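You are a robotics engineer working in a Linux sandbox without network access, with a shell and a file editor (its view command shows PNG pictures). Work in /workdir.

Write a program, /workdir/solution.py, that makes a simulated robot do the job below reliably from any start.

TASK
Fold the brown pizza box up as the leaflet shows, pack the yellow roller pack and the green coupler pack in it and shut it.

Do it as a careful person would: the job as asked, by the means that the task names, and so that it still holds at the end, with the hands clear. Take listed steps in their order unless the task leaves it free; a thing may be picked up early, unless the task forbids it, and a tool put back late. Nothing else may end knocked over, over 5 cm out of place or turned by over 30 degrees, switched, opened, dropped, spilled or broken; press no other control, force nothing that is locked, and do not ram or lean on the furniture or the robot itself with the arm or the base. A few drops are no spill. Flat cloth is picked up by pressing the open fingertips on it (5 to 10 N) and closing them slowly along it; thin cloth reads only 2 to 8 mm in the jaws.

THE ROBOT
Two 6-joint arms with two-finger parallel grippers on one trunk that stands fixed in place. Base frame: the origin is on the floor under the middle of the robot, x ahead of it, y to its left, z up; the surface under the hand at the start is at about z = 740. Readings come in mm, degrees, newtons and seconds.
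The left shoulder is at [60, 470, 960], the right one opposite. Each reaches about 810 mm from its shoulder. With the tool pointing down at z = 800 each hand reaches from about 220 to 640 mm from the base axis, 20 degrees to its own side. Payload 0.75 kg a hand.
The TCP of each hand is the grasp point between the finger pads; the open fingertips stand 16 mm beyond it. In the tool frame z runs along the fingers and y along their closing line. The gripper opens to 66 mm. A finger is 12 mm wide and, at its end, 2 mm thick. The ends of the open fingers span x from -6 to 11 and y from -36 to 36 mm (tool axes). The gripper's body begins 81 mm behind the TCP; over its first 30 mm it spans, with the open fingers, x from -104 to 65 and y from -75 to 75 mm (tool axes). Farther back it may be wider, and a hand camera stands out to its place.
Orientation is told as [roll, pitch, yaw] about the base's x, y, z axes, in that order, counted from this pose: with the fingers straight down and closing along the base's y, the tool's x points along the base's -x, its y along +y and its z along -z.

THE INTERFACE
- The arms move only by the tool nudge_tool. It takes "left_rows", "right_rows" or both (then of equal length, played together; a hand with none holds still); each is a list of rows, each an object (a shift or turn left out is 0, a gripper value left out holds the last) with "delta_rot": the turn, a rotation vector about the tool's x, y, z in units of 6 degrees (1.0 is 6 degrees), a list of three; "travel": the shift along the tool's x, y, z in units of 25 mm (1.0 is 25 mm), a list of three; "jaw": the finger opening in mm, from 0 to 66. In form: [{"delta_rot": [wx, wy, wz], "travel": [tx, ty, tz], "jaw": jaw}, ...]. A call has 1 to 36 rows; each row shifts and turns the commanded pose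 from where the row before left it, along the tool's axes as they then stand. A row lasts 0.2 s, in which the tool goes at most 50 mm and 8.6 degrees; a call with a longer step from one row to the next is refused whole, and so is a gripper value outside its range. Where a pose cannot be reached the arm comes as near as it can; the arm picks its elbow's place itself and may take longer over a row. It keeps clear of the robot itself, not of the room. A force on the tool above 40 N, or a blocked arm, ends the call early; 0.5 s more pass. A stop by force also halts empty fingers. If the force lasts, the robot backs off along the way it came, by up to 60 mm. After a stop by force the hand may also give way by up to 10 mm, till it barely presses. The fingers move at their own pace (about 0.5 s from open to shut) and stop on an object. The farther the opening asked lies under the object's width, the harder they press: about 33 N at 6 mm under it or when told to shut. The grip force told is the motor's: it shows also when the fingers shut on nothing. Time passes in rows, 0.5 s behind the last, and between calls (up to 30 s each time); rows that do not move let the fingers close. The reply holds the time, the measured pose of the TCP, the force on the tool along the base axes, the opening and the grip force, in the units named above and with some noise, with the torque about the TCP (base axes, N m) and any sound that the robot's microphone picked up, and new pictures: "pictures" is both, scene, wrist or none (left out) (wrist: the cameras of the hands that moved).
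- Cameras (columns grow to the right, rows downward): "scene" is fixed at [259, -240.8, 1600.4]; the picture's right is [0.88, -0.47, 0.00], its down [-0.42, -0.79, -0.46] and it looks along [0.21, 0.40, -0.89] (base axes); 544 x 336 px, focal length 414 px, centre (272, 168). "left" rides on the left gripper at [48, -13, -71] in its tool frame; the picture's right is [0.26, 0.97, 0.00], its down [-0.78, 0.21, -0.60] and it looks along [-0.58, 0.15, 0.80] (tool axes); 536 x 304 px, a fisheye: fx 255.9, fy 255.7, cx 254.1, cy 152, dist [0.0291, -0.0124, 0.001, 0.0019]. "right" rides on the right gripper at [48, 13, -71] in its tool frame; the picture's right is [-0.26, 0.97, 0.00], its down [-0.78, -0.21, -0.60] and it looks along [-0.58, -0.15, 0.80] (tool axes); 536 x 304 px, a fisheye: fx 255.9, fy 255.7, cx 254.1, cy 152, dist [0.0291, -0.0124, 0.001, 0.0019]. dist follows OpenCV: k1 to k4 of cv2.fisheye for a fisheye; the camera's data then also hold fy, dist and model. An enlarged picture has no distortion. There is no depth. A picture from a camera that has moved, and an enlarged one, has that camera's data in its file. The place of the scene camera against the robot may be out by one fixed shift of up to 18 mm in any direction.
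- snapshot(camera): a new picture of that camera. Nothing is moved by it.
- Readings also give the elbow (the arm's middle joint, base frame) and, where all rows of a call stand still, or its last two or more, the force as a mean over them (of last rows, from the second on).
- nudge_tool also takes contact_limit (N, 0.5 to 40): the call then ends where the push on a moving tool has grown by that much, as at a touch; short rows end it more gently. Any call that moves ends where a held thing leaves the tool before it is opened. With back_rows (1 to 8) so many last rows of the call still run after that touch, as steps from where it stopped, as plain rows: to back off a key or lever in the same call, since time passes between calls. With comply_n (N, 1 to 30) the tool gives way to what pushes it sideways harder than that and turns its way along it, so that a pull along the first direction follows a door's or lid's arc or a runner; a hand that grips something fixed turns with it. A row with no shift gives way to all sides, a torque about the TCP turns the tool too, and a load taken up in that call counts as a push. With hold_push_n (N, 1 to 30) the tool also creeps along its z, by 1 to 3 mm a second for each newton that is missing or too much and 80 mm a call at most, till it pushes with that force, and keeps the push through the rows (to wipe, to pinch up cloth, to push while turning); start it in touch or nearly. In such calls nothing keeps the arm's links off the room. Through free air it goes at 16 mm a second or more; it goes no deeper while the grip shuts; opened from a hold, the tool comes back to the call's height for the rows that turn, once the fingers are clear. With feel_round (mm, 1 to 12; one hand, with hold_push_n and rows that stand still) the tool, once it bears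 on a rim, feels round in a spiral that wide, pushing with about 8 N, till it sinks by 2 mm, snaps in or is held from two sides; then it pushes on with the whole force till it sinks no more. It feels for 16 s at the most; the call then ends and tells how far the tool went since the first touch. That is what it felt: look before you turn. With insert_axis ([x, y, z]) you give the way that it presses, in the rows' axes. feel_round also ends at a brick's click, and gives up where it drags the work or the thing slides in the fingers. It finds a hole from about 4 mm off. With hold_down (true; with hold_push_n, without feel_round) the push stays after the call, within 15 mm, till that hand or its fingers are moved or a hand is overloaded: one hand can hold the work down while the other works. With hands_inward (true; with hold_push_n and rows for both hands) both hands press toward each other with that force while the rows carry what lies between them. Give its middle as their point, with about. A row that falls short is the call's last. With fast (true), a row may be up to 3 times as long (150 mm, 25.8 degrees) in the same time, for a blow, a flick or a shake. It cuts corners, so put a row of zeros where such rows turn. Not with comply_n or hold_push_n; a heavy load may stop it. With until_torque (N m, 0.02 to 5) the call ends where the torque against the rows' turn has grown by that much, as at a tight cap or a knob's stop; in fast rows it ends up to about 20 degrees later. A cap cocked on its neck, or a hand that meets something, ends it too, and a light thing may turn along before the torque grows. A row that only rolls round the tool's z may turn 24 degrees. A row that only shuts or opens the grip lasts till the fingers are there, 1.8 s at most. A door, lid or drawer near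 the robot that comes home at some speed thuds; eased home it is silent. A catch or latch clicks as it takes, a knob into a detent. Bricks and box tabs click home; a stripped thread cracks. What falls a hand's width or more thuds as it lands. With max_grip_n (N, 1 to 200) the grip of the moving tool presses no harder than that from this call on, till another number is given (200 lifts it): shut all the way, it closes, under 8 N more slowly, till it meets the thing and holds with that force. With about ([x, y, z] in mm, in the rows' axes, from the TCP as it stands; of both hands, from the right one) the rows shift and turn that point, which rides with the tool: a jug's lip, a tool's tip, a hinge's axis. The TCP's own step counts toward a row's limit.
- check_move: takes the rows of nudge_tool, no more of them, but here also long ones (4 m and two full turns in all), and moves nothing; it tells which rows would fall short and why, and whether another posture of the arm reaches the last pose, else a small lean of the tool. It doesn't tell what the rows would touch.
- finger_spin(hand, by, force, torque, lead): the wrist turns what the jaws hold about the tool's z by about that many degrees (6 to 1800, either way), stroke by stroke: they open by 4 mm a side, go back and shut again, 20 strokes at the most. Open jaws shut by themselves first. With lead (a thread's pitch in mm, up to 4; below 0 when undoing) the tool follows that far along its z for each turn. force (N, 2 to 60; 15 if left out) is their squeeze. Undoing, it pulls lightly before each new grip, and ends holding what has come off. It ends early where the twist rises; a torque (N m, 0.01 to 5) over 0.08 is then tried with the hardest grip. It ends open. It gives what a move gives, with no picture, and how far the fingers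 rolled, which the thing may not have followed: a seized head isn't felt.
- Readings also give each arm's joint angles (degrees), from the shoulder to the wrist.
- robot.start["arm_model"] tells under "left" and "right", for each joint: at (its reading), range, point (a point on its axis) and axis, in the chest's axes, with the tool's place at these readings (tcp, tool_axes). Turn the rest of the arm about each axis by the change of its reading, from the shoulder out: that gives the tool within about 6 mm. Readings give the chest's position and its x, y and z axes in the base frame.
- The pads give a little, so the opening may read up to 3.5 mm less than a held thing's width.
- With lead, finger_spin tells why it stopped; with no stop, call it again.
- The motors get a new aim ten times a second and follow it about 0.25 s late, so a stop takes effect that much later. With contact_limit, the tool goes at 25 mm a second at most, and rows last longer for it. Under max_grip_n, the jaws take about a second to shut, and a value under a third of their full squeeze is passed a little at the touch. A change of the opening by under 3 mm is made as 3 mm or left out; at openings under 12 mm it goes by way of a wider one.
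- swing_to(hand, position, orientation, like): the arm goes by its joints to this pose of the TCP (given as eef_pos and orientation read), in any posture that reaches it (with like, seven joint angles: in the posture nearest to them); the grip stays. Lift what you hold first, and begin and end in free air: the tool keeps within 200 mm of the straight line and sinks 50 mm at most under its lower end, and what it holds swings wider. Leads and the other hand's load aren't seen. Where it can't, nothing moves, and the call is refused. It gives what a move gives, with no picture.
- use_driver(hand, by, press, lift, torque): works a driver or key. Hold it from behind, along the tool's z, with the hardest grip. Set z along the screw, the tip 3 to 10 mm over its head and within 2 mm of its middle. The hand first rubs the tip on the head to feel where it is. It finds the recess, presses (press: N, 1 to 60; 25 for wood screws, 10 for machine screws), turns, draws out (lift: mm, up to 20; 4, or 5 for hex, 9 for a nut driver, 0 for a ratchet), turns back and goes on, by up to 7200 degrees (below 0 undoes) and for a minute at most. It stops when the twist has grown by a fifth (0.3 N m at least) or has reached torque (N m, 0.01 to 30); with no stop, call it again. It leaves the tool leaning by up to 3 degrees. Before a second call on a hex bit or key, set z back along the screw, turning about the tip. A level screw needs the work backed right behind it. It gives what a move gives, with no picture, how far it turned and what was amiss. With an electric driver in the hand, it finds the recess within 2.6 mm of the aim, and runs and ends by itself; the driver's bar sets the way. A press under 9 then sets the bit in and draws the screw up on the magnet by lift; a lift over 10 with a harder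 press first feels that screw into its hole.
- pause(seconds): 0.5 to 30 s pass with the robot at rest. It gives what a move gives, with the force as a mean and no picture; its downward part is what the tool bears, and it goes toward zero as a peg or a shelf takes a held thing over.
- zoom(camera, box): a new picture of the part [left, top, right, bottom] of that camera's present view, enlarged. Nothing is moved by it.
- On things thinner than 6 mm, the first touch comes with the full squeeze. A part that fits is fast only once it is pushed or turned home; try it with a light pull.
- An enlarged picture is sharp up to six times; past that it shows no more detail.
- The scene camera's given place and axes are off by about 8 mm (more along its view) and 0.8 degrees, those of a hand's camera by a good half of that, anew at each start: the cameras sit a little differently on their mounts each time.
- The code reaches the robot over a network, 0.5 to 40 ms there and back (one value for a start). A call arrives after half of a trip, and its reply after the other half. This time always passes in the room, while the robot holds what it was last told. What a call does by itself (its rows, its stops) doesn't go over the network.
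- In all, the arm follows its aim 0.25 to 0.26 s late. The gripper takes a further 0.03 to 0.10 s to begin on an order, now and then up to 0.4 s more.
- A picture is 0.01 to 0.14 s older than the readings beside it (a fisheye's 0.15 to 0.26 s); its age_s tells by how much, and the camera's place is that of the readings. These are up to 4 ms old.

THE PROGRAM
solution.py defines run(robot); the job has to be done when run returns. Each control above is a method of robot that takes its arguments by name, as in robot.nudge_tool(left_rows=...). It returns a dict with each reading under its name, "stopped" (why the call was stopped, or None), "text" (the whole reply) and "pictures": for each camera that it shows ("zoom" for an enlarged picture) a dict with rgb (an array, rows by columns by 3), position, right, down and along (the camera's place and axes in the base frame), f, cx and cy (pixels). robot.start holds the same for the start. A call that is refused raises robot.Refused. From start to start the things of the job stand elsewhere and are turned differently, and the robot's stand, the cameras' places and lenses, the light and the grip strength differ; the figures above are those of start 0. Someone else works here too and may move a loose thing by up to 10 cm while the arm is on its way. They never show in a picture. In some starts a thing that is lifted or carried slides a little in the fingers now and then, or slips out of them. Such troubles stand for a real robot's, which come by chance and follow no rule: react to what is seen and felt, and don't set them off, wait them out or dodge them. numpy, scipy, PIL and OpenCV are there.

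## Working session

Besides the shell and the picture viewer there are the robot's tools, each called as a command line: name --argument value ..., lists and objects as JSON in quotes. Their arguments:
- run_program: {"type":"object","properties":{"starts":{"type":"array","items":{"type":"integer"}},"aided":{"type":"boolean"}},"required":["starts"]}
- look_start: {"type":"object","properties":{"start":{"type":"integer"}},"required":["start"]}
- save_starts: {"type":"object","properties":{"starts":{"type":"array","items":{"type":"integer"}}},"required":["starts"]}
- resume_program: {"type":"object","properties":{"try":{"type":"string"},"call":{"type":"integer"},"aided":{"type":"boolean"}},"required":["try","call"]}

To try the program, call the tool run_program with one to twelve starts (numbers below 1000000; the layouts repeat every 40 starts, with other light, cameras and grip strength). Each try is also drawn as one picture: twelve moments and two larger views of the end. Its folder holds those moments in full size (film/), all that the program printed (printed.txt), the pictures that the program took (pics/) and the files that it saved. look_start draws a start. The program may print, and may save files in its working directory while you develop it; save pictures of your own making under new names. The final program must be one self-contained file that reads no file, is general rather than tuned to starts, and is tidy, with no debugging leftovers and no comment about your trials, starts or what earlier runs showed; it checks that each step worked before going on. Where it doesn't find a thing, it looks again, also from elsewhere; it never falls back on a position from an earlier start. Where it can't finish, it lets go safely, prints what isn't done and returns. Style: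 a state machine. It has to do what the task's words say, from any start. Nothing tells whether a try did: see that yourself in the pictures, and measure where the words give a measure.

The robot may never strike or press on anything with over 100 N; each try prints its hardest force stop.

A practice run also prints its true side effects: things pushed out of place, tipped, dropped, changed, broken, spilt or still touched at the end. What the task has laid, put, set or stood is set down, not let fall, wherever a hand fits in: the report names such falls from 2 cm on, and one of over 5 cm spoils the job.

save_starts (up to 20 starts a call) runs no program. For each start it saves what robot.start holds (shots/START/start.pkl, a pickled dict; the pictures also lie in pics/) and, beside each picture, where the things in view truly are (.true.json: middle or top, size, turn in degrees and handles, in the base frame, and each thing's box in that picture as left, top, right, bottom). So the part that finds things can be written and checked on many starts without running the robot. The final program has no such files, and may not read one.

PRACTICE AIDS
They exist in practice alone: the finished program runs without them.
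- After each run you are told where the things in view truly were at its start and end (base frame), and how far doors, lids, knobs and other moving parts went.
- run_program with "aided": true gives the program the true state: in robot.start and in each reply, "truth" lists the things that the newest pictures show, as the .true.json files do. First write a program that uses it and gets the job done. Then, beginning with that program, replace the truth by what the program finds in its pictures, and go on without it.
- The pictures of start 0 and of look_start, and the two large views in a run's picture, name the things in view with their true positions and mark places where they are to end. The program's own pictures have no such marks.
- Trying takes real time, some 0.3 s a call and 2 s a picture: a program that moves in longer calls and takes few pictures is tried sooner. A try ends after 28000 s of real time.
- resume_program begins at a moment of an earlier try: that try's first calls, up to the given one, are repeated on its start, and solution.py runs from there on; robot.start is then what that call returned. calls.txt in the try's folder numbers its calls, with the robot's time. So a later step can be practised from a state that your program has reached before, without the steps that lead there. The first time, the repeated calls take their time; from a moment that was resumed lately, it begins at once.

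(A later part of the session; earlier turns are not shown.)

```bash
cd /workdir && cat src/e_sight.py src/g_room.py
```

```text
# ---------------------------------------------------------------- cameras and calibration

LEDGE, LEDGE_TOP = 183.0, 93.0      # the front and the height of the robot's platform, which overhangs the table


def hidden(eye, rays, spheres):
    """Which rays from an eye meet one of some spheres, each a row of its middle and its radius."""
    middles = spheres[:, :3] - eye
    return (rays @ middles.T > np.sqrt(np.maximum(1.0, np.sum(middles ** 2, axis=1) - spheres[:, 3] ** 2))).any(axis=-1)


class Sight:
    """The three cameras, and their calibration together with the arms on the flat blank."""

    WORK = np.mgrid[240:561:40, -120:481:40, TABLE + 20:TABLE + 21].reshape(3, -1).T

    def __init__(self, link, arms):
        self.link, self.arms = link, arms
        self.lenses = {name: View(picture) for name, picture in link.state["pictures"].items()}
        self.fixes = dict.fromkeys(self.lenses, np.eye(4))      # corrections for the cameras, the hands at rest
        self.greys = {}                                         # the table's colour in each camera
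        for arm in arms:
            arm.rest = self.rest_pose(arm)

    def rest_pose(self, arm):
        """A pose beside the work in which the hand's camera sees it, and the arm hides little from the scene camera."""
        eye, middle, best = self.lenses["scene"].told[:3, 3], np.array([380.0, 170.0, TABLE]), (np.inf,)
        for swing, reach, height, roll in product(range(-30, 81, 10), (200, 260, 320), (400, 450), (0, 180)):
            wrist = apply(shift(*arm.shoulder[:2], TABLE + height) @ turn(Z, -arm.side * swing), reach * X)
            along = unit(middle - wrist)
            right = unit(np.cross(along, Z))
            camera = np.eye(4)
            camera[:3, :3] = np.c_[right, np.cross(along, right), along]
            attitude = (camera @ turn(Z, roll) @ turn(X, -13) @ invert(arm.camera))[:3, :3]
            pose = shift(*wrist + HAND * attitude[:, 2])
            pose[:3, :3] = attitude
            strain = arm.strain(pose[None])
            if np.isfinite(strain) and pose[2, 3] > TABLE + 270 and 230 < pose[0, 3] < 430:
                joints = [frame[:3, 3] for frame in arm.chain(arm.inverse(pose))]
                links = np.vstack([np.linspace((*a, 50), (*b, 50), 12) for a, b in zip(joints[1:], joints[2:])])
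                share = hidden(eye, unit(self.WORK - eye), links).mean()
                inward = max(0.0, 420 + arm.side * (pose[1, 3] - middle[1]))
                best = min(best, (100 * share + strain / 3 + inward / 15 + np.linalg.norm(wrist - middle) / 60, pose.tolist()))
        return np.array(best[1])

    def correction(self, name):
        """The motion that takes a camera's told pose to its true one."""
        for arm in self.arms:
            if arm.name == name:
                return self.fixes[name] @ arm.eye(arm.pose()) @ invert(arm.reading() @ arm.camera)
        return self.fixes[name]

    def placed(self, view, name):
        """An undistorted view with its true pose, and without the pixels that the robot may hide."""
        view.pose = self.correction(name) @ view.told
        eye, rays = view.pose[:3, 3], view.rays(4)
        covered = eye[0] + rays[..., 0] * (eye[2] - TABLE - LEDGE_TOP) / np.maximum(-rays[..., 2], 0.01) < LEDGE + 3
        for arm in self.arms:
            if arm.name == name:
                covered |= sample(np.float32(arm.blind), self.lenses[name].project(eye + 100 * rays, view.pose)) > 0
            else:
                covered |= hidden(eye, rays, arm.limbs())
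        view.usable = cv2.resize(np.float32(~covered), view.warmth.shape[::-1], interpolation=cv2.INTER_NEAREST)
        return view

    def overview(self):
        return self.placed(View(self.link.call("snapshot", camera="scene")["pictures"]["scene"]), "scene")

    def close_up(self, name, points, margin=15):
        """An enlarged picture that holds these points, from the scene camera or from a hand at rest."""
        lens = self.lenses[name]
        told = {arm.name: arm.reading() @ arm.camera for arm in self.arms}.get(name, lens.told)
        pixels = lens.project(points, self.correction(name) @ told)
        size = np.array(lens.warmth.shape[::-1], float)
        low, high = np.clip([pixels.min(axis=0) - margin, pixels.max(axis=0) + margin], 0, size)
        span = size * np.clip(((high - low) / size).max(), 1 / 6, 1 if name == "scene" else 0.75)
        corner = np.clip((low + high - span) / 2, 0, size - span)
        reply = self.link.call("zoom", camera=name, box=[*corner.tolist(), *(corner + span).tolist()])
        return self.placed(View(reply["pictures"]["zoom"], doubt=(0.3, 0.02) if name == "scene" else (0.6, 0.1)), name)

    def from_hand(self, arm):
        view = View(self.link.call("snapshot", camera=arm.name)["pictures"][arm.name], arm.blind, doubt=(1.2, 0.3))
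        view.pose = arm.eye(arm.pose())
        return view

    def viewpoints(self, arm, box, count):
        """Tool poses over the blank that show much of its rim and differ as much as can be in the joints."""
        lens = self.lenses[arm.name]
        height, width = lens.warmth.shape
        rim = box.rim(apply(box.frame(), 500 * Z))[0]
        rim = rim[np.isinf(box.first_hit(apply(box.frame(), 5000 * Z), rim + 5 * box.rim(Z)[1]))]
        random, found = np.random.default_rng(0), []
        for _ in range(2500):
            point = apply(box.frame(), random.uniform((-110, -270, 60), (50, 280, 130)))
            toward = np.arctan2(*(arm.shoulder - point)[1::-1]) / RAD
            pose = tool_at(point, leaning(toward + random.uniform(-70, 70), random.uniform(0, 35), random.uniform(0, 360)))
            q = arm.inverse(pose)
            if not (32 < q[2] < 145 and 25 < q[4] < 115 and abs(q[5]) < 135 and q[1] < 66 and point[0] > 255):
                continue
            x, _, z = apply(pose, hand_points(OPEN)).T
            if (x - 0.3 * (z - TABLE)).max() > rim[:, 0].max() - 30 or ((x < 215) & (z < TABLE + 130)).any():
                continue
            u, v = lens.project(rim, arm.eye(pose)).T
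            near = np.linalg.norm(rim - point, axis=1) < 300
            seen = near & (u > 30) & (u < width - 30) & (v > 15) & (v < 0.55 * height + 0.35 * abs(u - width / 2))
            found.append((seen.sum(), q))
        if len(found) < 3 * count:
            raise Failure(f"the {arm.name} hand cannot get a view of the blank")
        found.sort(key=lambda item: -item[0])
        pool = np.array([q for _, q in found[:max(3 * count, len(found) // 3)]])
        scaled, chosen = pool / [12, 12, 20, 15, 15, 50], [0]
        while len(chosen) < count:
            chosen.append(np.linalg.norm(scaled[:, None] - scaled[chosen], axis=2).min(axis=1).argmax())
        first = arm.raised(pool[0], 190)
        return [arm.forward(q) for q in [first, *sorted(pool[chosen], key=lambda q: q[5])]]

    @staticmethod
    def lookouts(arm):
        """Tool poses from which a hand sees the table's near edge, its middle and its far side."""
        y = {"left": 300, "right": -150}[arm.name]
        return [shift(x, y, TABLE + 220) @ turn(Y, pitch) @ DOWN for x, pitch in ((280, 15), (330, -5), (390, -28))]

    def survey(self, arm, box, count=10):
        """Pictures of the blank from a hand, each with the joint readings."""
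        shots = []
        for pose in self.viewpoints(arm, box, count) + self.lookouts(arm):
            arm.go(pose, 60)
            shots.append((arm.joints() - arm.offset, self.from_hand(arm)))
        arm.go(arm.rest, 130)
        arm.anchor(arm.rest)
        return shots

    def fit_arms(self, box, sightings, fingers):
        """Fit joint offsets, camera mounts and the blank's place to the cameras' poses over the blank."""
        def misses(x):
            frame = box.placed(*x[24:]).frame()
            parts = [(x[24:] - start[24:]) / [40, 40, 4]]
            for arm, (offset, mount) in zip(self.arms, x[:24].reshape(2, 2, 6)):
                parts += [offset / 2.0, mount / np.repeat([7.0, 0.6], 3), fingers[arm.name](mount) / 2.0]
                seat = arm.camera @ twist(mount)
                parts += [weight @ untwist(invert(frame @ camera) @ arm.forward(q + offset) @ seat)
                          for q, camera, weight in sightings[arm.name]]
            return np.concatenate(parts)

        start = np.r_[np.ravel([(arm.offset, arm.mount) for arm in self.arms]), box.values[:3]]
        x = least_squares(misses, start, loss="cauchy", f_scale=2.5, max_nfev=25).x
        for arm, (offset, mount) in zip(self.arms, x[:24].reshape(2, 2, 6)):
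            arm.aim, arm.offset, arm.mount = arm.aim + offset - arm.offset, offset, mount
        return box.placed(*x[24:])

    def calibrate(self, box, shots):
        """Calibrate the arms from their surveys; returns the blank's place and how many pictures agree."""
        fingers, sightings = {}, {arm.name: [] for arm in self.arms}
        for arm in self.arms:
            views = [view for _, view in shots[arm.name]]
            brightness = np.percentile([view.brightness for view in views], 75, axis=0).astype(np.float32)
            arm.blind = hidden_by_fingers(brightness)
            arm.mount, fingers[arm.name] = match_fingers(views[0], brightness, arm.camera, arm.gap())
        for thorough in (False, True):
            for arm in self.arms:
                kept = sightings[arm.name] = []
                for q, view in shots[arm.name]:
                    view.usable = 1 - arm.blind.astype(np.float32)
                    view.pose, view.doubt = arm.eye(arm.forward(q + arm.offset)), np.repeat([20.0, 5.0], 3)
                    search = 2 if thorough else 6 if len(kept) > 1 else 16
                    camera, information, fitting = locate_camera(view, box, search)
                    if fitting >= 35:
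                        spread = np.linalg.inv(information) * 4 + np.diag(np.repeat([1.0, 0.25], 3) ** 2)
                        kept.append((q, invert(box.frame()) @ camera, np.linalg.cholesky(np.linalg.inv(spread)).T))
                        if not thorough and len(kept) in (1, 2, 4):
                            box = self.fit_arms(box, sightings, fingers)
                box = self.fit_arms(box, sightings, fingers)
        for arm in self.arms:
            for q, view in shots[arm.name]:
                view.pose = arm.eye(arm.forward(q + arm.offset))
        self.errors = {arm.name: np.array([weight @ untwist(invert(box.frame() @ camera) @ arm.eye(arm.forward(q + arm.offset)))
                                           for q, camera, weight in sightings[arm.name]]) for arm in self.arms}
        return box, min(int(np.sum(np.linalg.norm(e.reshape(-1, 6), axis=1) < 5)) for e in self.errors.values())

    def align(self, name, box):
        """Correct a camera's pose so that it sees the flat blank where the hands do; returns the edges that fit."""
        for search in (4.0 if name == "scene" else 1.5, 0.3):
            view = self.close_up(name, np.vstack(box.outlines()), margin=8 + 6 * search)
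            view.doubt = np.repeat([20.0, 1.0] if name == "scene" else [2.0, 0.6], 3)
            camera, _, fitting = locate_camera(view, box, search)
            self.fixes[name], self.greys[name] = camera @ invert(view.pose) @ self.fixes[name], view.grey
        return fitting


def track(guesses, spreads, views):
    """The box that fits the views best, within spreads (by name) of one of some guesses, and the edges that fit."""
    spreads = np.array([spreads.get(name, 0.0) for name in Box.NAMES])

    def score(box, change):
        outlines = Box(box.values + change).outlines()
        return sum(view.overlap(outlines) for view in views) - 12 * np.sum((change / np.maximum(spreads, 1e-9)) ** 2)

    for view in views:
        view.classify(view.draw(guesses[0].outlines()))
    fits = [(box, descend(lambda change: score(box, change), spreads)) for box in guesses]
    box, change = max(fits, key=lambda fit: score(*fit))
    x, information, fitting = refine(box, spreads, views, np.r_[change, np.zeros(6 * len(views))], (7, 5, 3, 2))
    track.doubts = dict(zip(np.array(Box.NAMES)[spreads > 0], np.sqrt(np.diag(np.linalg.inv(information)))))
    return Box(box.values + x[:len(spreads)]), fitting


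def fit_pack(pack, views):
    """The pack that covers its colour best in some views, near a given one, and the least share that it covers."""
    def shapes(change):
        return Pack(pack.name, pack.place + change).outlines()

    fits = []
    for height in TABLE + np.array([0, 4, 9, 14, 20, 26]):
        rays = [pack.frame()[:3, 3] - view.pose[:3, 3] for view in views]
        start = (height - pack.place[3]) * np.insert(np.mean([ray / ray[2] for ray in rays], axis=0), 2, 0)
        change = start + descend(lambda v: sum(view.overlap(shapes(start + v)) for view in views), np.array([2.5, 2.5, 3, 0]))
        fits.append((sum(view.overlap(shapes(change)) for view in views), change.tolist()))
    change = np.array(max(fits)[1])
    share = min(view.overlap(shapes(change)) / max(1.0, np.sum(view.draw(shapes(change)) * view.usable)) for view in views)
    return Pack(pack.name, pack.place + change), share


# ---------------------------------------------------------------- the room

def carried(frames, points):
    """Points of the box frame in each of many frames."""
    return np.asarray(points) @ frames[:, :3, :3].swapaxes(1, 2) + frames[:, None, :3, 3]


class Room:
    """Where the table is and how high things stand on it, on a grid, as the hands' cameras saw it."""

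    CELL = 5.0
    GRID = np.moveaxis(np.mgrid[140:860:CELL, -600:760:CELL], 0, -1)
    LEAFLET_WIDTH, LEAFLET_TOP, LEAFLET_LEAN = 420.0, 275.0, 24.0

    def __init__(self, box, views):
        x, y = np.moveaxis(self.GRID, -1, 0)
        card = np.zeros(x.shape, np.uint8)
        for outline in box.outlines():
            cv2.fillPoly(card, [np.round((outline[:, 1::-1] - self.GRID[0, 0, ::-1]) / self.CELL).astype(np.int32)], 1)
        bare = self.grown(card, 10) == 0
        colour = self.mosaic(views, bare & (self.grown(card, 60) > 0))
        red, green, blue = np.moveaxis(colour / colour.max(axis=-1, keepdims=True), -1, 0)
        warmth, purple = red - blue, (red + blue) / 2 - green
        things = cv2.morphologyEx(np.uint8(bare & (np.hypot(warmth, purple) > 0.2)), cv2.MORPH_OPEN, np.ones((3, 3)))
        clear = bare & (self.grown(things, 10) == 0)
        floor = np.ma.masked_array((warmth > 0.05) | (colour.max(axis=-1) < 0.4), ~clear)
        near = x[:36, 0][floor[:36, 80:210].mean(axis=1).filled(0) > 0.5].max(initial=LEDGE)
        left = y[0, 200:][floor[28:60, 200:].mean(axis=0).filled(0) > 0.5].min(initial=y.max())
        self.table = (x > near + 10) & (y < left - 10)
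        heights = np.maximum(things * self.table * np.where(purple > 0.12, 60, 28), self.leaflet(colour.min(axis=-1), clear))
        self.heights = {margin: self.grown(np.float32(heights), margin) for margin in (0, 5, 20)}
        self.debug = colour, warmth, floor, near, left

    def grown(self, grid, margin):
        size = 2 * round(margin / self.CELL) + 1
        return cv2.dilate(grid, cv2.getStructuringElement(cv2.MORPH_ELLIPSE, (size, size)))

    def mosaic(self, views, grey):
        """The table's plane in the median colours of all views, each balanced so that some cells are a grey of 1."""
        plane, layers = np.dstack([self.GRID, np.full(grey.shape, TABLE)]), []
        for view in views:
            pixels, local = view.project(plane), unit(apply(invert(view.pose), plane))
            seen = (sample(view.usable, pixels) > 0.99) & (local[..., 2] > 0.3)
            if (seen & grey).sum() > 200:
                colour = sample(view.rgb, pixels) + 2
                layers.append(np.ma.masked_array(colour / np.median(colour[seen & grey], axis=0), np.dstack([~seen] * 3)))
        return np.ma.median(np.ma.stack(layers), axis=0).filled(1.0).astype(np.float32)

    def leaflet(self, whiteness, clear):
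        """The heights of the leaflet, which leans back from the best line between grey table and white paper."""
        rise = np.clip((np.roll(whiteness, -2, axis=0) - np.roll(whiteness, 2, axis=0)) / 0.25, -0.5, 1)
        rise = np.float32(rise * np.roll(clear, 2, axis=0) * np.roll(clear, -2, axis=0) * (np.roll(whiteness, -2, axis=0) > 1))
        feet, along = np.mgrid[420:800:2.5, -400:600:self.CELL]
        best = (0.25,)
        for slant in np.arange(-24, 24.1, 1):
            points = np.dstack([feet - along * sin(slant), along * cos(slant)])
            line = sample(rise, ((points - self.GRID[0, 0]) / self.CELL + 0.5)[..., ::-1])
            score = cv2.blur(line, (int(self.LEAFLET_WIDTH / self.CELL), 3), borderType=cv2.BORDER_CONSTANT)
            at = np.unravel_index(score.argmax(), score.shape)
            best = max(best, (score[at], slant, *points[at]))
        self.found = best
        if len(best) == 1:
            return 0
        behind, aside = np.moveaxis((self.GRID - best[2:]) @ turn(Z, best[1])[:2, :2], -1, 0)
        heights = np.minimum(8 + behind * cos(self.LEAFLET_LEAN) / sin(self.LEAFLET_LEAN), self.LEAFLET_TOP)
        return heights * (behind > 0) * (abs(aside) < self.LEAFLET_WIDTH / 2 + 20)

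    def at(self, grid, points):
        cells = np.clip((points[..., :2] - self.GRID[0, 0]) / self.CELL + 0.5, 0, np.array(grid.shape) - 1).astype(int)
        return grid[cells[..., 0], cells[..., 1]]

    def hits(self, points, margin=5):
        """How many of each set of points come within a margin of something."""
        x, z = points[..., 0], points[..., 2] - TABLE
        ledge = (x < LEDGE + margin) & (z > 10) & (z < LEDGE_TOP + margin)
        return (ledge | (np.maximum(z, 1) < self.at(self.heights[margin], points))).sum(axis=-1)

    def crowding(self, points):
        """A cost for each set of points, for coming near something."""
        return np.where(self.hits(points) > 0, np.inf, 12.0 * (self.hits(points, 20) > 0))
```

```bash
cd /workdir && cat src/f_moves.py
```

```text
# ---------------------------------------------------------------- the hand's shape

def faces(corners):
    return np.unique(ConvexHull(corners).equations.round(4), axis=0)


FINGER = np.vstack([block((-1.6, 10), (0, 2), (TIP_Z,)), block((-27, 27), (6.5, 30), (-59,)),
                    block((-27, 27), (8, 42), (-81,))])
BODY = [block((-28, 28), (-52, 52), (-81, -130)), block((-104, -28), (-24, 24), (-95, -135)),
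        block((28, 65), (-30, 30), (-60, -100)), block((-40, 40), (-35, 35), (-130, -240))]
FINGER_FACES, BODY_FACES = faces(FINGER), [faces(part) for part in BODY]
BODY_POINTS = np.unique([(a + b) / 2 for part in BODY for a, b in product(part, part) if (a != b).sum() < 2], axis=0)


def outside(planes, points):
    """About how far points are from a convex solid."""
    return (points @ planes[:, :3].T + planes[:, 3]).max(axis=-1)


def from_fingers(points, gap):
    return outside(FINGER_FACES, np.stack([points[..., 0], abs(points[..., 1]) - gap / 2, points[..., 2]], axis=-1))


def from_body(points):
    return np.min([outside(planes, points) for planes in BODY_FACES], axis=0)


def hand_points(gap):
    finger = np.vstack([FINGER, (FINGER[:4] + FINGER[4:8]) / 2]) + Y * gap / 2
    return np.vstack([BODY_POINTS, finger, finger * [1, -1, 1]])


def standing(point, attitude, y=0.0):
    """The tool pose in which the lower corner of tip(y) is at the height of a point, and its middle over it."""
    return tool_at(np.asarray(point) + Z * TIP_HALF * abs(attitude[2, 0]), attitude, y)


def touching(box, panel, spot, attitude, gap, y):
    """The tool pose in which the finger at y just touches a panel's outer face, with its end over a spot."""
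    pose = box.local[panel]
    normal = -pose[:3, 2]
    across = abs(normal @ attitude[:3, 0]) * TIP_HALF + CARD / 2
    start = tool_at(apply(pose, spot) + across * normal, attitude, y)
    face = apply(invert(start) @ pose, FACES[panel] - Z * CARD / 2)
    backs = np.arange(0.0, 45, 1.5)
    points = face - backs[:, None, None] * (normal @ attitude[:3, :3])
    inside = (from_fingers(points, gap) < 0) & (points[..., 1] * y >= 0)
    back = backs[inside.any(axis=1)].max(initial=-1.0) + 1.0
    return shift(*back * normal) @ start, back


# ---------------------------------------------------------------- moves, in the box frame

FRONT_CHAIN, BACK_CHAIN = ("front", "top", "inner"), ("back", "lid", "flap")


def springs_to(angle):
    """Where a crease stays after it has been held at an angle for a while."""
    return max(0.0, 0.63 * angle - 5.5)


def shapes(box, creases, stations, size):
    """The box at small steps along stations, each a row of angles for some creases."""
    rows = [np.array(stations[0], float)]
    for station in stations[1:]:
        start = rows[-1]
        count = int(np.ceil(abs(station - start).sum() / size))
        rows += [start + (station - start) * (k + 1) / count for k in range(count)]
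    return [box.folded(dict(zip(creases, row))) for row in rows]


def rising(box, creases, stations, size):
    """The box at small steps from its present shape along stations, with no crease opened on the way."""
    present = [box[name] for name in creases]
    return shapes(box, creases, [present] + [np.maximum(present, station) for station in stations], size)


class Move:
    """One way for a hand to do something: keys of (tool pose, opening, shape of the box), the first in free air."""

    touches = ()        # the panels that the fingers may touch
    creases = ()        # the creases that the move is to fold
    footing = ()        # points that have to be over the table
    pushes = None       # a point and a direction, where the move pushes the blank along the table
    brace = 0 * Z       # the force with which the holder has to meet it
    rocking = ()        # poses between the second key and the third
    later = ()          # moves that the same hand goes on with
    lowest = -99.0      # how low the hand has to keep clear of the room
    peak = -1           # the key at which the move turns back
    cost = 0.0

    def __init__(self, keys):
        self.keys = keys
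        self.peak %= len(keys)

    @cached_property
    def checks(self):
        return self.keys[:2] + self.keys[self.peak:1:-max(1, self.peak // 6)][::-1]

    @cached_property
    def poses(self):
        poses = [pose for pose, _, _ in self.keys]
        return np.array(poses[:2] + list(self.rocking) + poses[2:6] + poses[6:-1:2] + poses[-1:])

    @cached_property
    def points(self):
        """Where the hand and the card that it moves get to."""
        start = self.keys[0][2].skeleton
        cards = [box.skeleton[np.linalg.norm(box.skeleton - start, axis=1) > 12] for _, _, box in self.checks]
        points = np.vstack([apply(pose, hand_points(gap)) for pose, gap, _ in self.checks] + cards)
        return points[points[:, 2] > self.lowest]

    @cached_property
    def crowding(self):
        """A cost for coming near the table, or near card that is not to be touched."""
        least = min(apply(pose, BODY_POINTS)[:, 2].min() for pose, _, _ in self.checks) - 6
        for pose, gap, box in self.checks:
            raised = box.cloud[:, 2] > 6
            points = apply(invert(pose), box.cloud[raised])
            others = points[~np.isin(FACE_OWNER[raised], self.touches)]
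            least = min(least, from_body(points).min(initial=99) - 2, from_fingers(others, gap).min(initial=99))
        return 2 * max(0.0, 13 - least) if least > 3 else np.inf

    def outcome(self, box):
        """The shape that a box is expected to keep after the move."""
        return box.folded({name: max(box[name], springs_to(self.keys[self.peak][2][name])) for name in self.creases})


class Prop(Move):
    """Both open fingertips pressed on the floor or on the finished front wall, to hold the blank or to slide it."""

    def __init__(self, box, spot, heading, lean):
        self.spot = np.array(spot, float)
        attitude = turn(Z, heading) @ turn(Y, lean) @ DOWN
        self.footing = [self.spot + s * attitude[:3, 1] * OPEN / 2 for s in (-1, 1)]
        self.push, self.cost = 20.0, abs(lean) / 12
        super().__init__([(standing(self.spot + height * Z, attitude), OPEN, box) for height in (70, 1)])

    @classmethod
    def on_floor(cls, box):
        choices = product((-40, 0, 40), (-55, -25, 25, 55, 85), range(0, 360, 30), (0, 18, -18, 32, -32))
        props = [cls(box, (x, y, CARD), heading, lean) for x, y, heading, lean in choices]
        reach = LID - 8 if abs(box["back"]) < 2 else FRONT - 8
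        return [prop for prop in props if min(y for _, y, _ in prop.footing) < FRONT - 8
                and all(abs(x) < SIDE - 10 and 8 - FRONT < y < reach for x, y, _ in prop.footing)]

    @classmethod
    def on_wall(cls, box, roll, flip):
        prop = cls(box, (0, -78, 56.5), 90 * flip, -flip * roll)
        prop.touches, prop.push, prop.cost = (*FRONT_CHAIN, "far front ear", "near front ear"), 13.0, 2.0
        return prop

    @classmethod
    def all(cls, box):
        return cls.on_floor(box) + [cls.on_wall(box, *choice) for choice in product((20, 30, 40, 50), (-1, 1))]


class Lift(Move):
    """The outer pad takes a lying panel by its edge and raises it, with the chain of panels that it ends.

    With one corner of the fingertip pressed against the edge, the finger rocks over onto its other corner.
    That lifts the edge by a few millimetres, enough for the second corner to turn in under it.
    """

    ROLL, YAW = -8.0, 10.0

    def __init__(self, chain, edge, depth, roll, way, along, rock, flip, keep=1.0):
        outward = PANELS[chain[-1]][1]
        axis = np.cross(outward, Z)
        self.flip, self.touches, self.creases = flip, chain, chain

        def attitude(lean, yaw, roll=self.ROLL):
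            heading = np.arctan2(-outward[0], outward[1]) / RAD + 90 * (1 - flip)
            return turn(Z, yaw) @ turn(axis, roll) @ turn(outward, lean) @ turn(Z, heading) @ DOWN

        def under_edge(box):
            """The fingertip's place, the last panel's slope, the tool's roll and the way that the edge goes."""
            slope = sum(box[name] for name in chain)
            corner = apply(box.local[chain[-1]], edge * outward + along * abs(axis) - Z * CARD / 2)
            rolled = np.interp(max(slope, 0.6 * corner[2]), (10, 35), (self.ROLL, roll))
            pad = max(slope, 85 + rolled)
            under = np.interp(slope, (0, 77), (4, depth)) if self.lying else max(depth, 14)
            point = corner - under * (cos(pad) * outward + sin(pad) * Z)
            point[2] = max(point[2], 0 if self.lying else 2)
            return point, slope, rolled, unit(np.cross(axis, corner - PANELS[chain[0]][2] * outward))

        self.lying = apply(way[0].local[chain[-1]], edge * outward)[2] < 13
        start, _, rolled, _ = under_edge(way[0])
        self.outward, self.pushes, self.brace = outward, (start, outward), 5 * outward
        yaw = self.YAW * np.sign(rock)
        if self.lying:
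            start[2] = 0
            self.footing = [start - 2 * outward, start + 14 * outward]
            down = standing(start + 7 * outward, attitude(0, yaw), flip * OPEN / 2)
            self.rocking = [standing(start + height * Z, attitude(*turns), flip * OPEN / 2) for height, *turns in
                            ((0, 0, yaw), (0, rock / 2, yaw), (0, rock, yaw), (0, rock, -yaw / 2), (6, rock, -yaw / 2))]
        else:
            down = standing(start + 12 * outward, attitude(keep * rock, 0, rolled), flip * OPEN / 2)
        keys = [(shift(*10 * outward + 60 * Z) @ down, OPEN, way[0]), (down, OPEN, way[0])]
        self.forces, self.onward = [0 * Z, 0 * Z], [Z, Z]
        for box in way:
            point, slope, rolled, onward = under_edge(box)
            if self.lying and point[2] < 7:
                continue
            gap = np.interp(slope, (25, 75), (OPEN, 30))
            early = np.interp(point[2], (10, 35), (1, 0)) if self.lying and slope < 90 else 0.0
            turned = attitude(rock * (keep + early * (1 - keep)), -early * yaw / 2, rolled)
            keys.append((standing(point, turned, flip * gap / 2), gap, box))
            needed = CREASE_MOMENT / (edge - PANELS[chain[0]][2]) * min(1.0, box[chain[0]] / 14)
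            hugging = max(np.interp(point[2], (8, 20, 45), (9, 4, 0)) * (slope < 90), np.interp(slope, (20, 55), (5, 0)))
            self.forces.append(needed * onward + hugging * np.cross(axis, onward))
            self.onward.append(onward)
        super().__init__(keys)

    @classmethod
    def wall(cls, box, name, angle):
        way = rising(box, [name], [[angle]], 6)
        return [cls([name], SIDE + WALL, 12, -8, way, *choice) for choice in product((-55, -20, 20, 55), (-28, 28), (-1, 1))]

    @classmethod
    def front(cls, box):
        way = rising(box, FRONT_CHAIN, [(14, 12, 11), (30, 17, 13), (95, 17, 13)], 6)
        return [cls(FRONT_CHAIN, INNER_EDGE, 4, -25, way, *choice)
                for choice in product((-15, 15), (-28, 28), (-1, 1), (0, 0.4))]

    @classmethod
    def lid(cls, box):
        way = rising(box, BACK_CHAIN, [(8, 7, 1), (17, 14, 3), (90, 15, 3), (90, 35, 3)], 3)
        return [cls(BACK_CHAIN, FLAP + FLAP_LENGTH, 14, -20, way, *choice)
                for choice in product((-35, 0, 35), (-28, 28), (-1, 1), (0, 0.6))]


class Curl(Move):
    """The inner finger folds a panel over and down, till the jaws stand astride it and the wall that it hangs from."""

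    def __init__(self, chain, along, depths, way, lean, flip, sink=0.0, roll=0.0):
        wall, panel = chain[0], chain[-1]
        self.touches, self.creases, self.flip = chain, chain, flip
        self.outward = outward = PANELS[wall][1]
        axis = np.cross(outward, Z)
        upright = way[-1].local[wall] @ turn(axis, -90)
        upright[:3, 3] = 0
        heading = np.arctan2(-outward[0], outward[1]) / RAD + 90 * (1 - flip)
        self.attitude = lambda rolled: upright @ turn(axis, rolled) @ turn(outward, lean) @ turn(Z, heading) @ DOWN
        keys, self.forces, self.onward = [], [0 * Z] * 2, [Z] * 2
        for box in way:
            folded = sum(box[name] for name in chain[1:])
            depth = np.interp(folded, (100, 150), depths)
            attitude = self.attitude(np.interp(folded, (110, 150), (0, roll)))
            spot = (PANELS[panel][2] + depth) * outward + along * abs(axis)
            pose, _ = touching(box, panel, spot, attitude, OPEN, -flip * OPEN / 2)
            end = apply(pose, tip(-flip * OPEN / 2))
            span = apply(invert(way[-1].local[wall]), end)[2] + CARD / 2
            gap = min(OPEN, span + np.interp(folded, (20, 80, 105, 125), (200, 30, 10, 0)))
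            keys.append((tool_at(end, attitude, -flip * gap / 2), gap, box))
            normal = box.local[panel][:3, 2]
            self.onward.append(unit(normal + np.interp(folded, (90, 120), (0, 5)) * attitude[:3, 2]))
            self.forces.append(np.interp(folded, (15, 40), (2.5, 4)) * normal)
        for depth in steps(0, sink, 3)[1:] if sink else ():
            keys.append((shift(z=-depth) @ keys[len(way) - 1][0], gap, box))
            self.onward.append(attitude[:3, 2])
            self.forces.append(4 * attitude[:3, 2])
        beside = shift(*-12 * way[0].local[panel][:3, 2]) @ keys[0][0]
        super().__init__([(beside @ shift(z=-45), OPEN, way[0]), (beside, OPEN, way[0])] + keys)

    @classmethod
    def all(cls, box):
        way = rising(box, FRONT_CHAIN, [(90, 20, 5), (90, 95, 12), (90, 97, 55)], 10)
        return [cls(FRONT_CHAIN, 0, (40, 44), way, lean, flip, 7, 6) for lean, flip in product((0, -15, 15), (-1, 1))]

    def outcome(self, box):
        return box.folded({"front": 90, "top": 83, "inner": 98,
                           **{name: 90 for name in CREASES if name.endswith(("front ear", "wall"))}})


class Carry(Move):
    """The jaws grip a panel by its faces and take it along a way and back; they come turned as for the way's start."""

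    def __init__(self, box, panel, spot, heading, flip, way, back, touches=(), gap=50.0):
        self.touches, self.creases, self.peak = (panel, *touches), (panel,), len(way) + 1
        inward = -apply(turn(Z, heading), X)
        grasp = np.eye(4)
        grasp[:3, :3] = np.c_[np.cross(flip * Z, inward), flip * Z, inward]
        grasp = tool_at(spot, grasp)
        poses = [shape.local[panel] @ grasp for shape in way + back[1:]]
        first = shift(*apply(box.local[panel], spot) - apply(poses[0], tip())) @ poses[0]
        super().__init__([(first @ shift(z=-42), gap, box), (first, gap, box)]
                         + [(pose, 0.0, shape) for pose, shape in zip(poses, way + back[1:])])

    @classmethod
    def wall(cls, box, side):
        """Grips on a standing side wall, to take the whole box along."""
        s = dict(SIDES)[side]
        return [cls(box, side + " wall", np.array([s * (SIDE + 29), along, 0]), 90 - 90 * s + lean, flip, [box], [box], gap=40.0)
                for along, lean, flip in product((-30, 0, 30), (0, -18, 18, -34, 34), (-1, 1))]

    @classmethod
    def ear(cls, box, name, angle):
        side, end, _ = name.split()
        s, e, wall = dict(SIDES)[side], -1 if end == "front" else 1, side + " wall"
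        start = box[name] + np.clip(-box[name], 0, 22)
        way = shapes(box, [wall, name], [(box[wall], start), (88, max(start, 40)), (88, angle)], 12)
        back = shapes(box, [wall, name], [(88, angle), (95, 105), (95, 95)], 12)
        spot = np.array([s * (SIDE + 33), e * (EAR + 37), 0])
        return [cls(box, name, spot, 90 - 90 * s + lean, flip, way, back, (wall,), 54.0)
                for lean, flip in product((0, -15, 15, -30, 30), (-1, 1))]

    @classmethod
    def wing(cls, box, name, angle):
        s, moves = dict(SIDES)[name.split()[0]], []
        for more in (0, -15, 15):
            bent = (box["back"] + more, angle)
            way = shapes(box, ["back", name], [(box["back"], max(35, box[name])), bent], 12)
            back = shapes(box, ["back", name], [bent, (box["back"], springs_to(angle) + 3)], 12)
            moves += [cls(box, name, np.array([s * (WING + 30), 250, 0]), 90 - s * slant, flip, way, back, ("lid",), 60.0)
                      for slant, flip in product((20, 30, 40, 50, 60), (-1, 1))]
        return moves

    @classmethod
    def flap(cls, box, angle):
        moves = []
        for raised in (20, 35, 50):
            way = shapes(box, ["back", "flap"], [(box["back"], box["flap"]), (raised, angle)], 12)
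            back = shapes(box, ["back", "flap"], [(raised, angle), (box["back"], springs_to(angle) + 7)], 12)
            moves += [cls(box, "flap", np.array([x, FLAP + 27, 0]), heading, flip, way, back, gap=44.0)
                      for x, heading, flip in product((-30, 0, 30), (50, 70, 90, 110, 130), (-1, 1))]
        return moves


class Shut(Move):
    """One fingertip pushes the lid up from behind, and over; the other ends up behind the back wall, as a stop."""

    touches = creases = BACK_CHAIN
    brace, ROLL = 3 * Y, 32.0

    def __init__(self, way, flip):
        attitude = turn(X, -self.ROLL) @ turn(Z, 90 - 90 * flip) @ DOWN
        self.flip, self.at = flip, -flip * OPEN / 2
        keys, self.forces, self.onward = [], [0 * Z] * 2, [Z] * 2
        for box in way:
            slope = box.slope()
            depth, side = np.interp(slope, (45, 125, 155, 180), (22, 85, 94, 99)), turn(X, max(slope, 111 - self.ROLL))
            corner = apply(box.local["lid"], (0, FLAP, -CARD / 2))
            across = TIP_HALF * abs(side[:3, 2] @ attitude[:3, 0]) + 2 * max(0.0, -flip * side[:3, 2] @ attitude[:3, 1])
            keys.append((tool_at(corner - apply(side, (0, depth, across)), attitude, self.at), OPEN, box))
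            self.onward.append(box.local["lid"][:3, 2])
            self.forces.append(CREASE_MOMENT / (FLAP - LID - depth) * self.onward[-1])
        beside = shift(y=14) @ keys[0][0]
        super().__init__([(beside @ shift(z=-60), OPEN, way[0]), (beside, OPEN, way[0])] + keys)

    def leg(self, start, end):
        """A later part of the push, from one angle of the lid to another."""
        return Shut(shapes(self.keys[-1][2], ["lid"], [[start], [end]], 4), self.flip)

    @classmethod
    def all(cls, box):
        moves = [cls(rising(box, ["back", "lid"], [(55, 18), (90, 22), (90, 48)], 5), flip) for flip in (-1, 1)]
        for move in moves:
            move.later = [move.leg(48, 89)]
        return moves

    def outcome(self, box):
        return box.folded({"back": 89, "lid": 92, "flap": 87})


class Tuck(Move):
    """Both open fingertips push the hanging flap in under the lid, and go down with it."""

    touches = ("flap",)

    def __init__(self, way, roll, flip, depth=30):
        attitude = turn(X, roll) @ turn(Z, 90 * flip) @ DOWN
        spot = np.array([0, FLAP + depth, 0]) + attitude[0, 1] * X * OPEN / 2
        keys = [(touching(box, "flap", spot, attitude, OPEN, OPEN / 2)[0], OPEN, box) for box in way]
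        beside = shift(y=-15) @ keys[0][0]
        super().__init__([(shift(y=-25) @ beside, OPEN, way[0]), (beside, OPEN, way[0])] + keys)

    @classmethod
    def holds(cls, box):
        """Props on the front wall, each with the tuck that goes on from it."""
        over = box.folded({"back": 90, "near wing": 90, "far wing": 90})
        way, props = shapes(over, ["lid", "flap"], [(67, box["flap"] - 3), (67, 110), (71, 108), (75, 105)], 7), []
        for choice in product((35, 45), (-1, 1)):
            props.append(Prop.on_wall(box, *choice))
            props[-1].later = [cls(way, *choice)]
        return props


class Squeeze(Move):
    """One fingertip takes the lid down and pins it on the table; the other, closing, presses a standing wing flat."""

    INSET, DEPTH = 41.0, 20.0

    def __init__(self, wing, down, over, along, lean, flip):
        outward = PANELS[wing][1]
        self.touches, self.creases, self.flip, self.pinned = (wing, "lid"), (wing,), flip, len(down) + 1
        heading = np.arctan2(-outward[0], outward[1]) / RAD + 90 * (1 - flip)
        pin = (WING - self.INSET) * outward + (0, along, CARD / 2)

        def key(box, roll, gap, away=0.0):
            attitude = turn(np.cross(outward, Z), roll) @ turn(outward, lean) @ turn(Z, heading) @ DOWN
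            normal = box.local["lid"][:3, 2]
            point = apply(box.local["lid"], pin + away * outward / 3) + normal * away
            return tool_at(point + normal * TIP_HALF * abs(normal @ attitude[:3, 0]), attitude, -flip * gap / 2), gap, box

        keys = [key(box, np.interp(box.slope(), (0, 25), (8, 0)), OPEN) for box in down]
        for box in over:
            edge, face = (apply(box.local[wing], (WING + WING_WIDTH - depth) * outward + (0, along, -CARD / 2))
                          - apply(box.local["lid"], pin) for depth in (0, self.DEPTH))
            gap = np.sqrt(max(1.0, edge @ edge - self.DEPTH ** 2))
            roll = (np.arctan2(edge[2], edge @ outward) - np.arctan2(self.DEPTH, gap)) / RAD
            if box[wing] > 90 + roll:
                gap, roll = np.linalg.norm(face), np.arctan2(face[2], face @ outward) / RAD
            if gap < OPEN:
                keys.append(key(box, roll, gap))
        near = key(down[0], 0, OPEN, 14)
        super().__init__([(shift(z=65) @ shift(y=-20) @ near[0], OPEN, down[0]), near] + keys)

    @classmethod
    def all(cls, box, name, angle):
        down = shapes(box, ["back", "lid"], [(box["back"], box["lid"]), (0, max(0, box["lid"] - 10)), (0, 0)], 5)
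        over = shapes(down[-1], [name], [[70], [angle]], 7)
        return [cls(name, down, over, *choice) for choice in product((215, 240), (0, -15, 15), (-1, 1))]

    def outcome(self, box):
        return super().outcome(box).folded({"back": 0, "lid": 6})


class Fetch(Move):
    """The jaws come down on the long sides of a pack, given in the box frame, or set it down there."""

    lowest = 32.0

    def __init__(self, box, frame, gap, lean, flip):
        self.frame, self.choice = frame, (lean, flip)
        self.grasp = standing(3 * Z, turn(Y, lean) @ turn(Z, 90 - 90 * flip) @ DOWN)
        self.cost = abs(lean) / 6
        super().__init__([(shift(z=height) @ frame @ self.grasp, gap, box) for height in (80, 0, 35)])

    @classmethod
    def pick(cls, box, pack, lean, flip):
        frame = invert(box.frame()) @ pack.frame()
        return cls(box, frame, pack.width + 10 if abs(frame[:2, 3]).max() < SIDE else OPEN, lean, flip)

    @classmethod
    def puts(cls, box, pack, lean, flip):
        moves = []
        for yaw in (-90, 90):
            moves.append(cls(box, frame_at(*Pack.BERTHS[pack.name], yaw, CARD), pack.width + 8, lean, flip))
            moves[-1].cost += abs((box["yaw"] + yaw - pack.place[2] + 180) % 360 - 180) / 6
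        return moves
```

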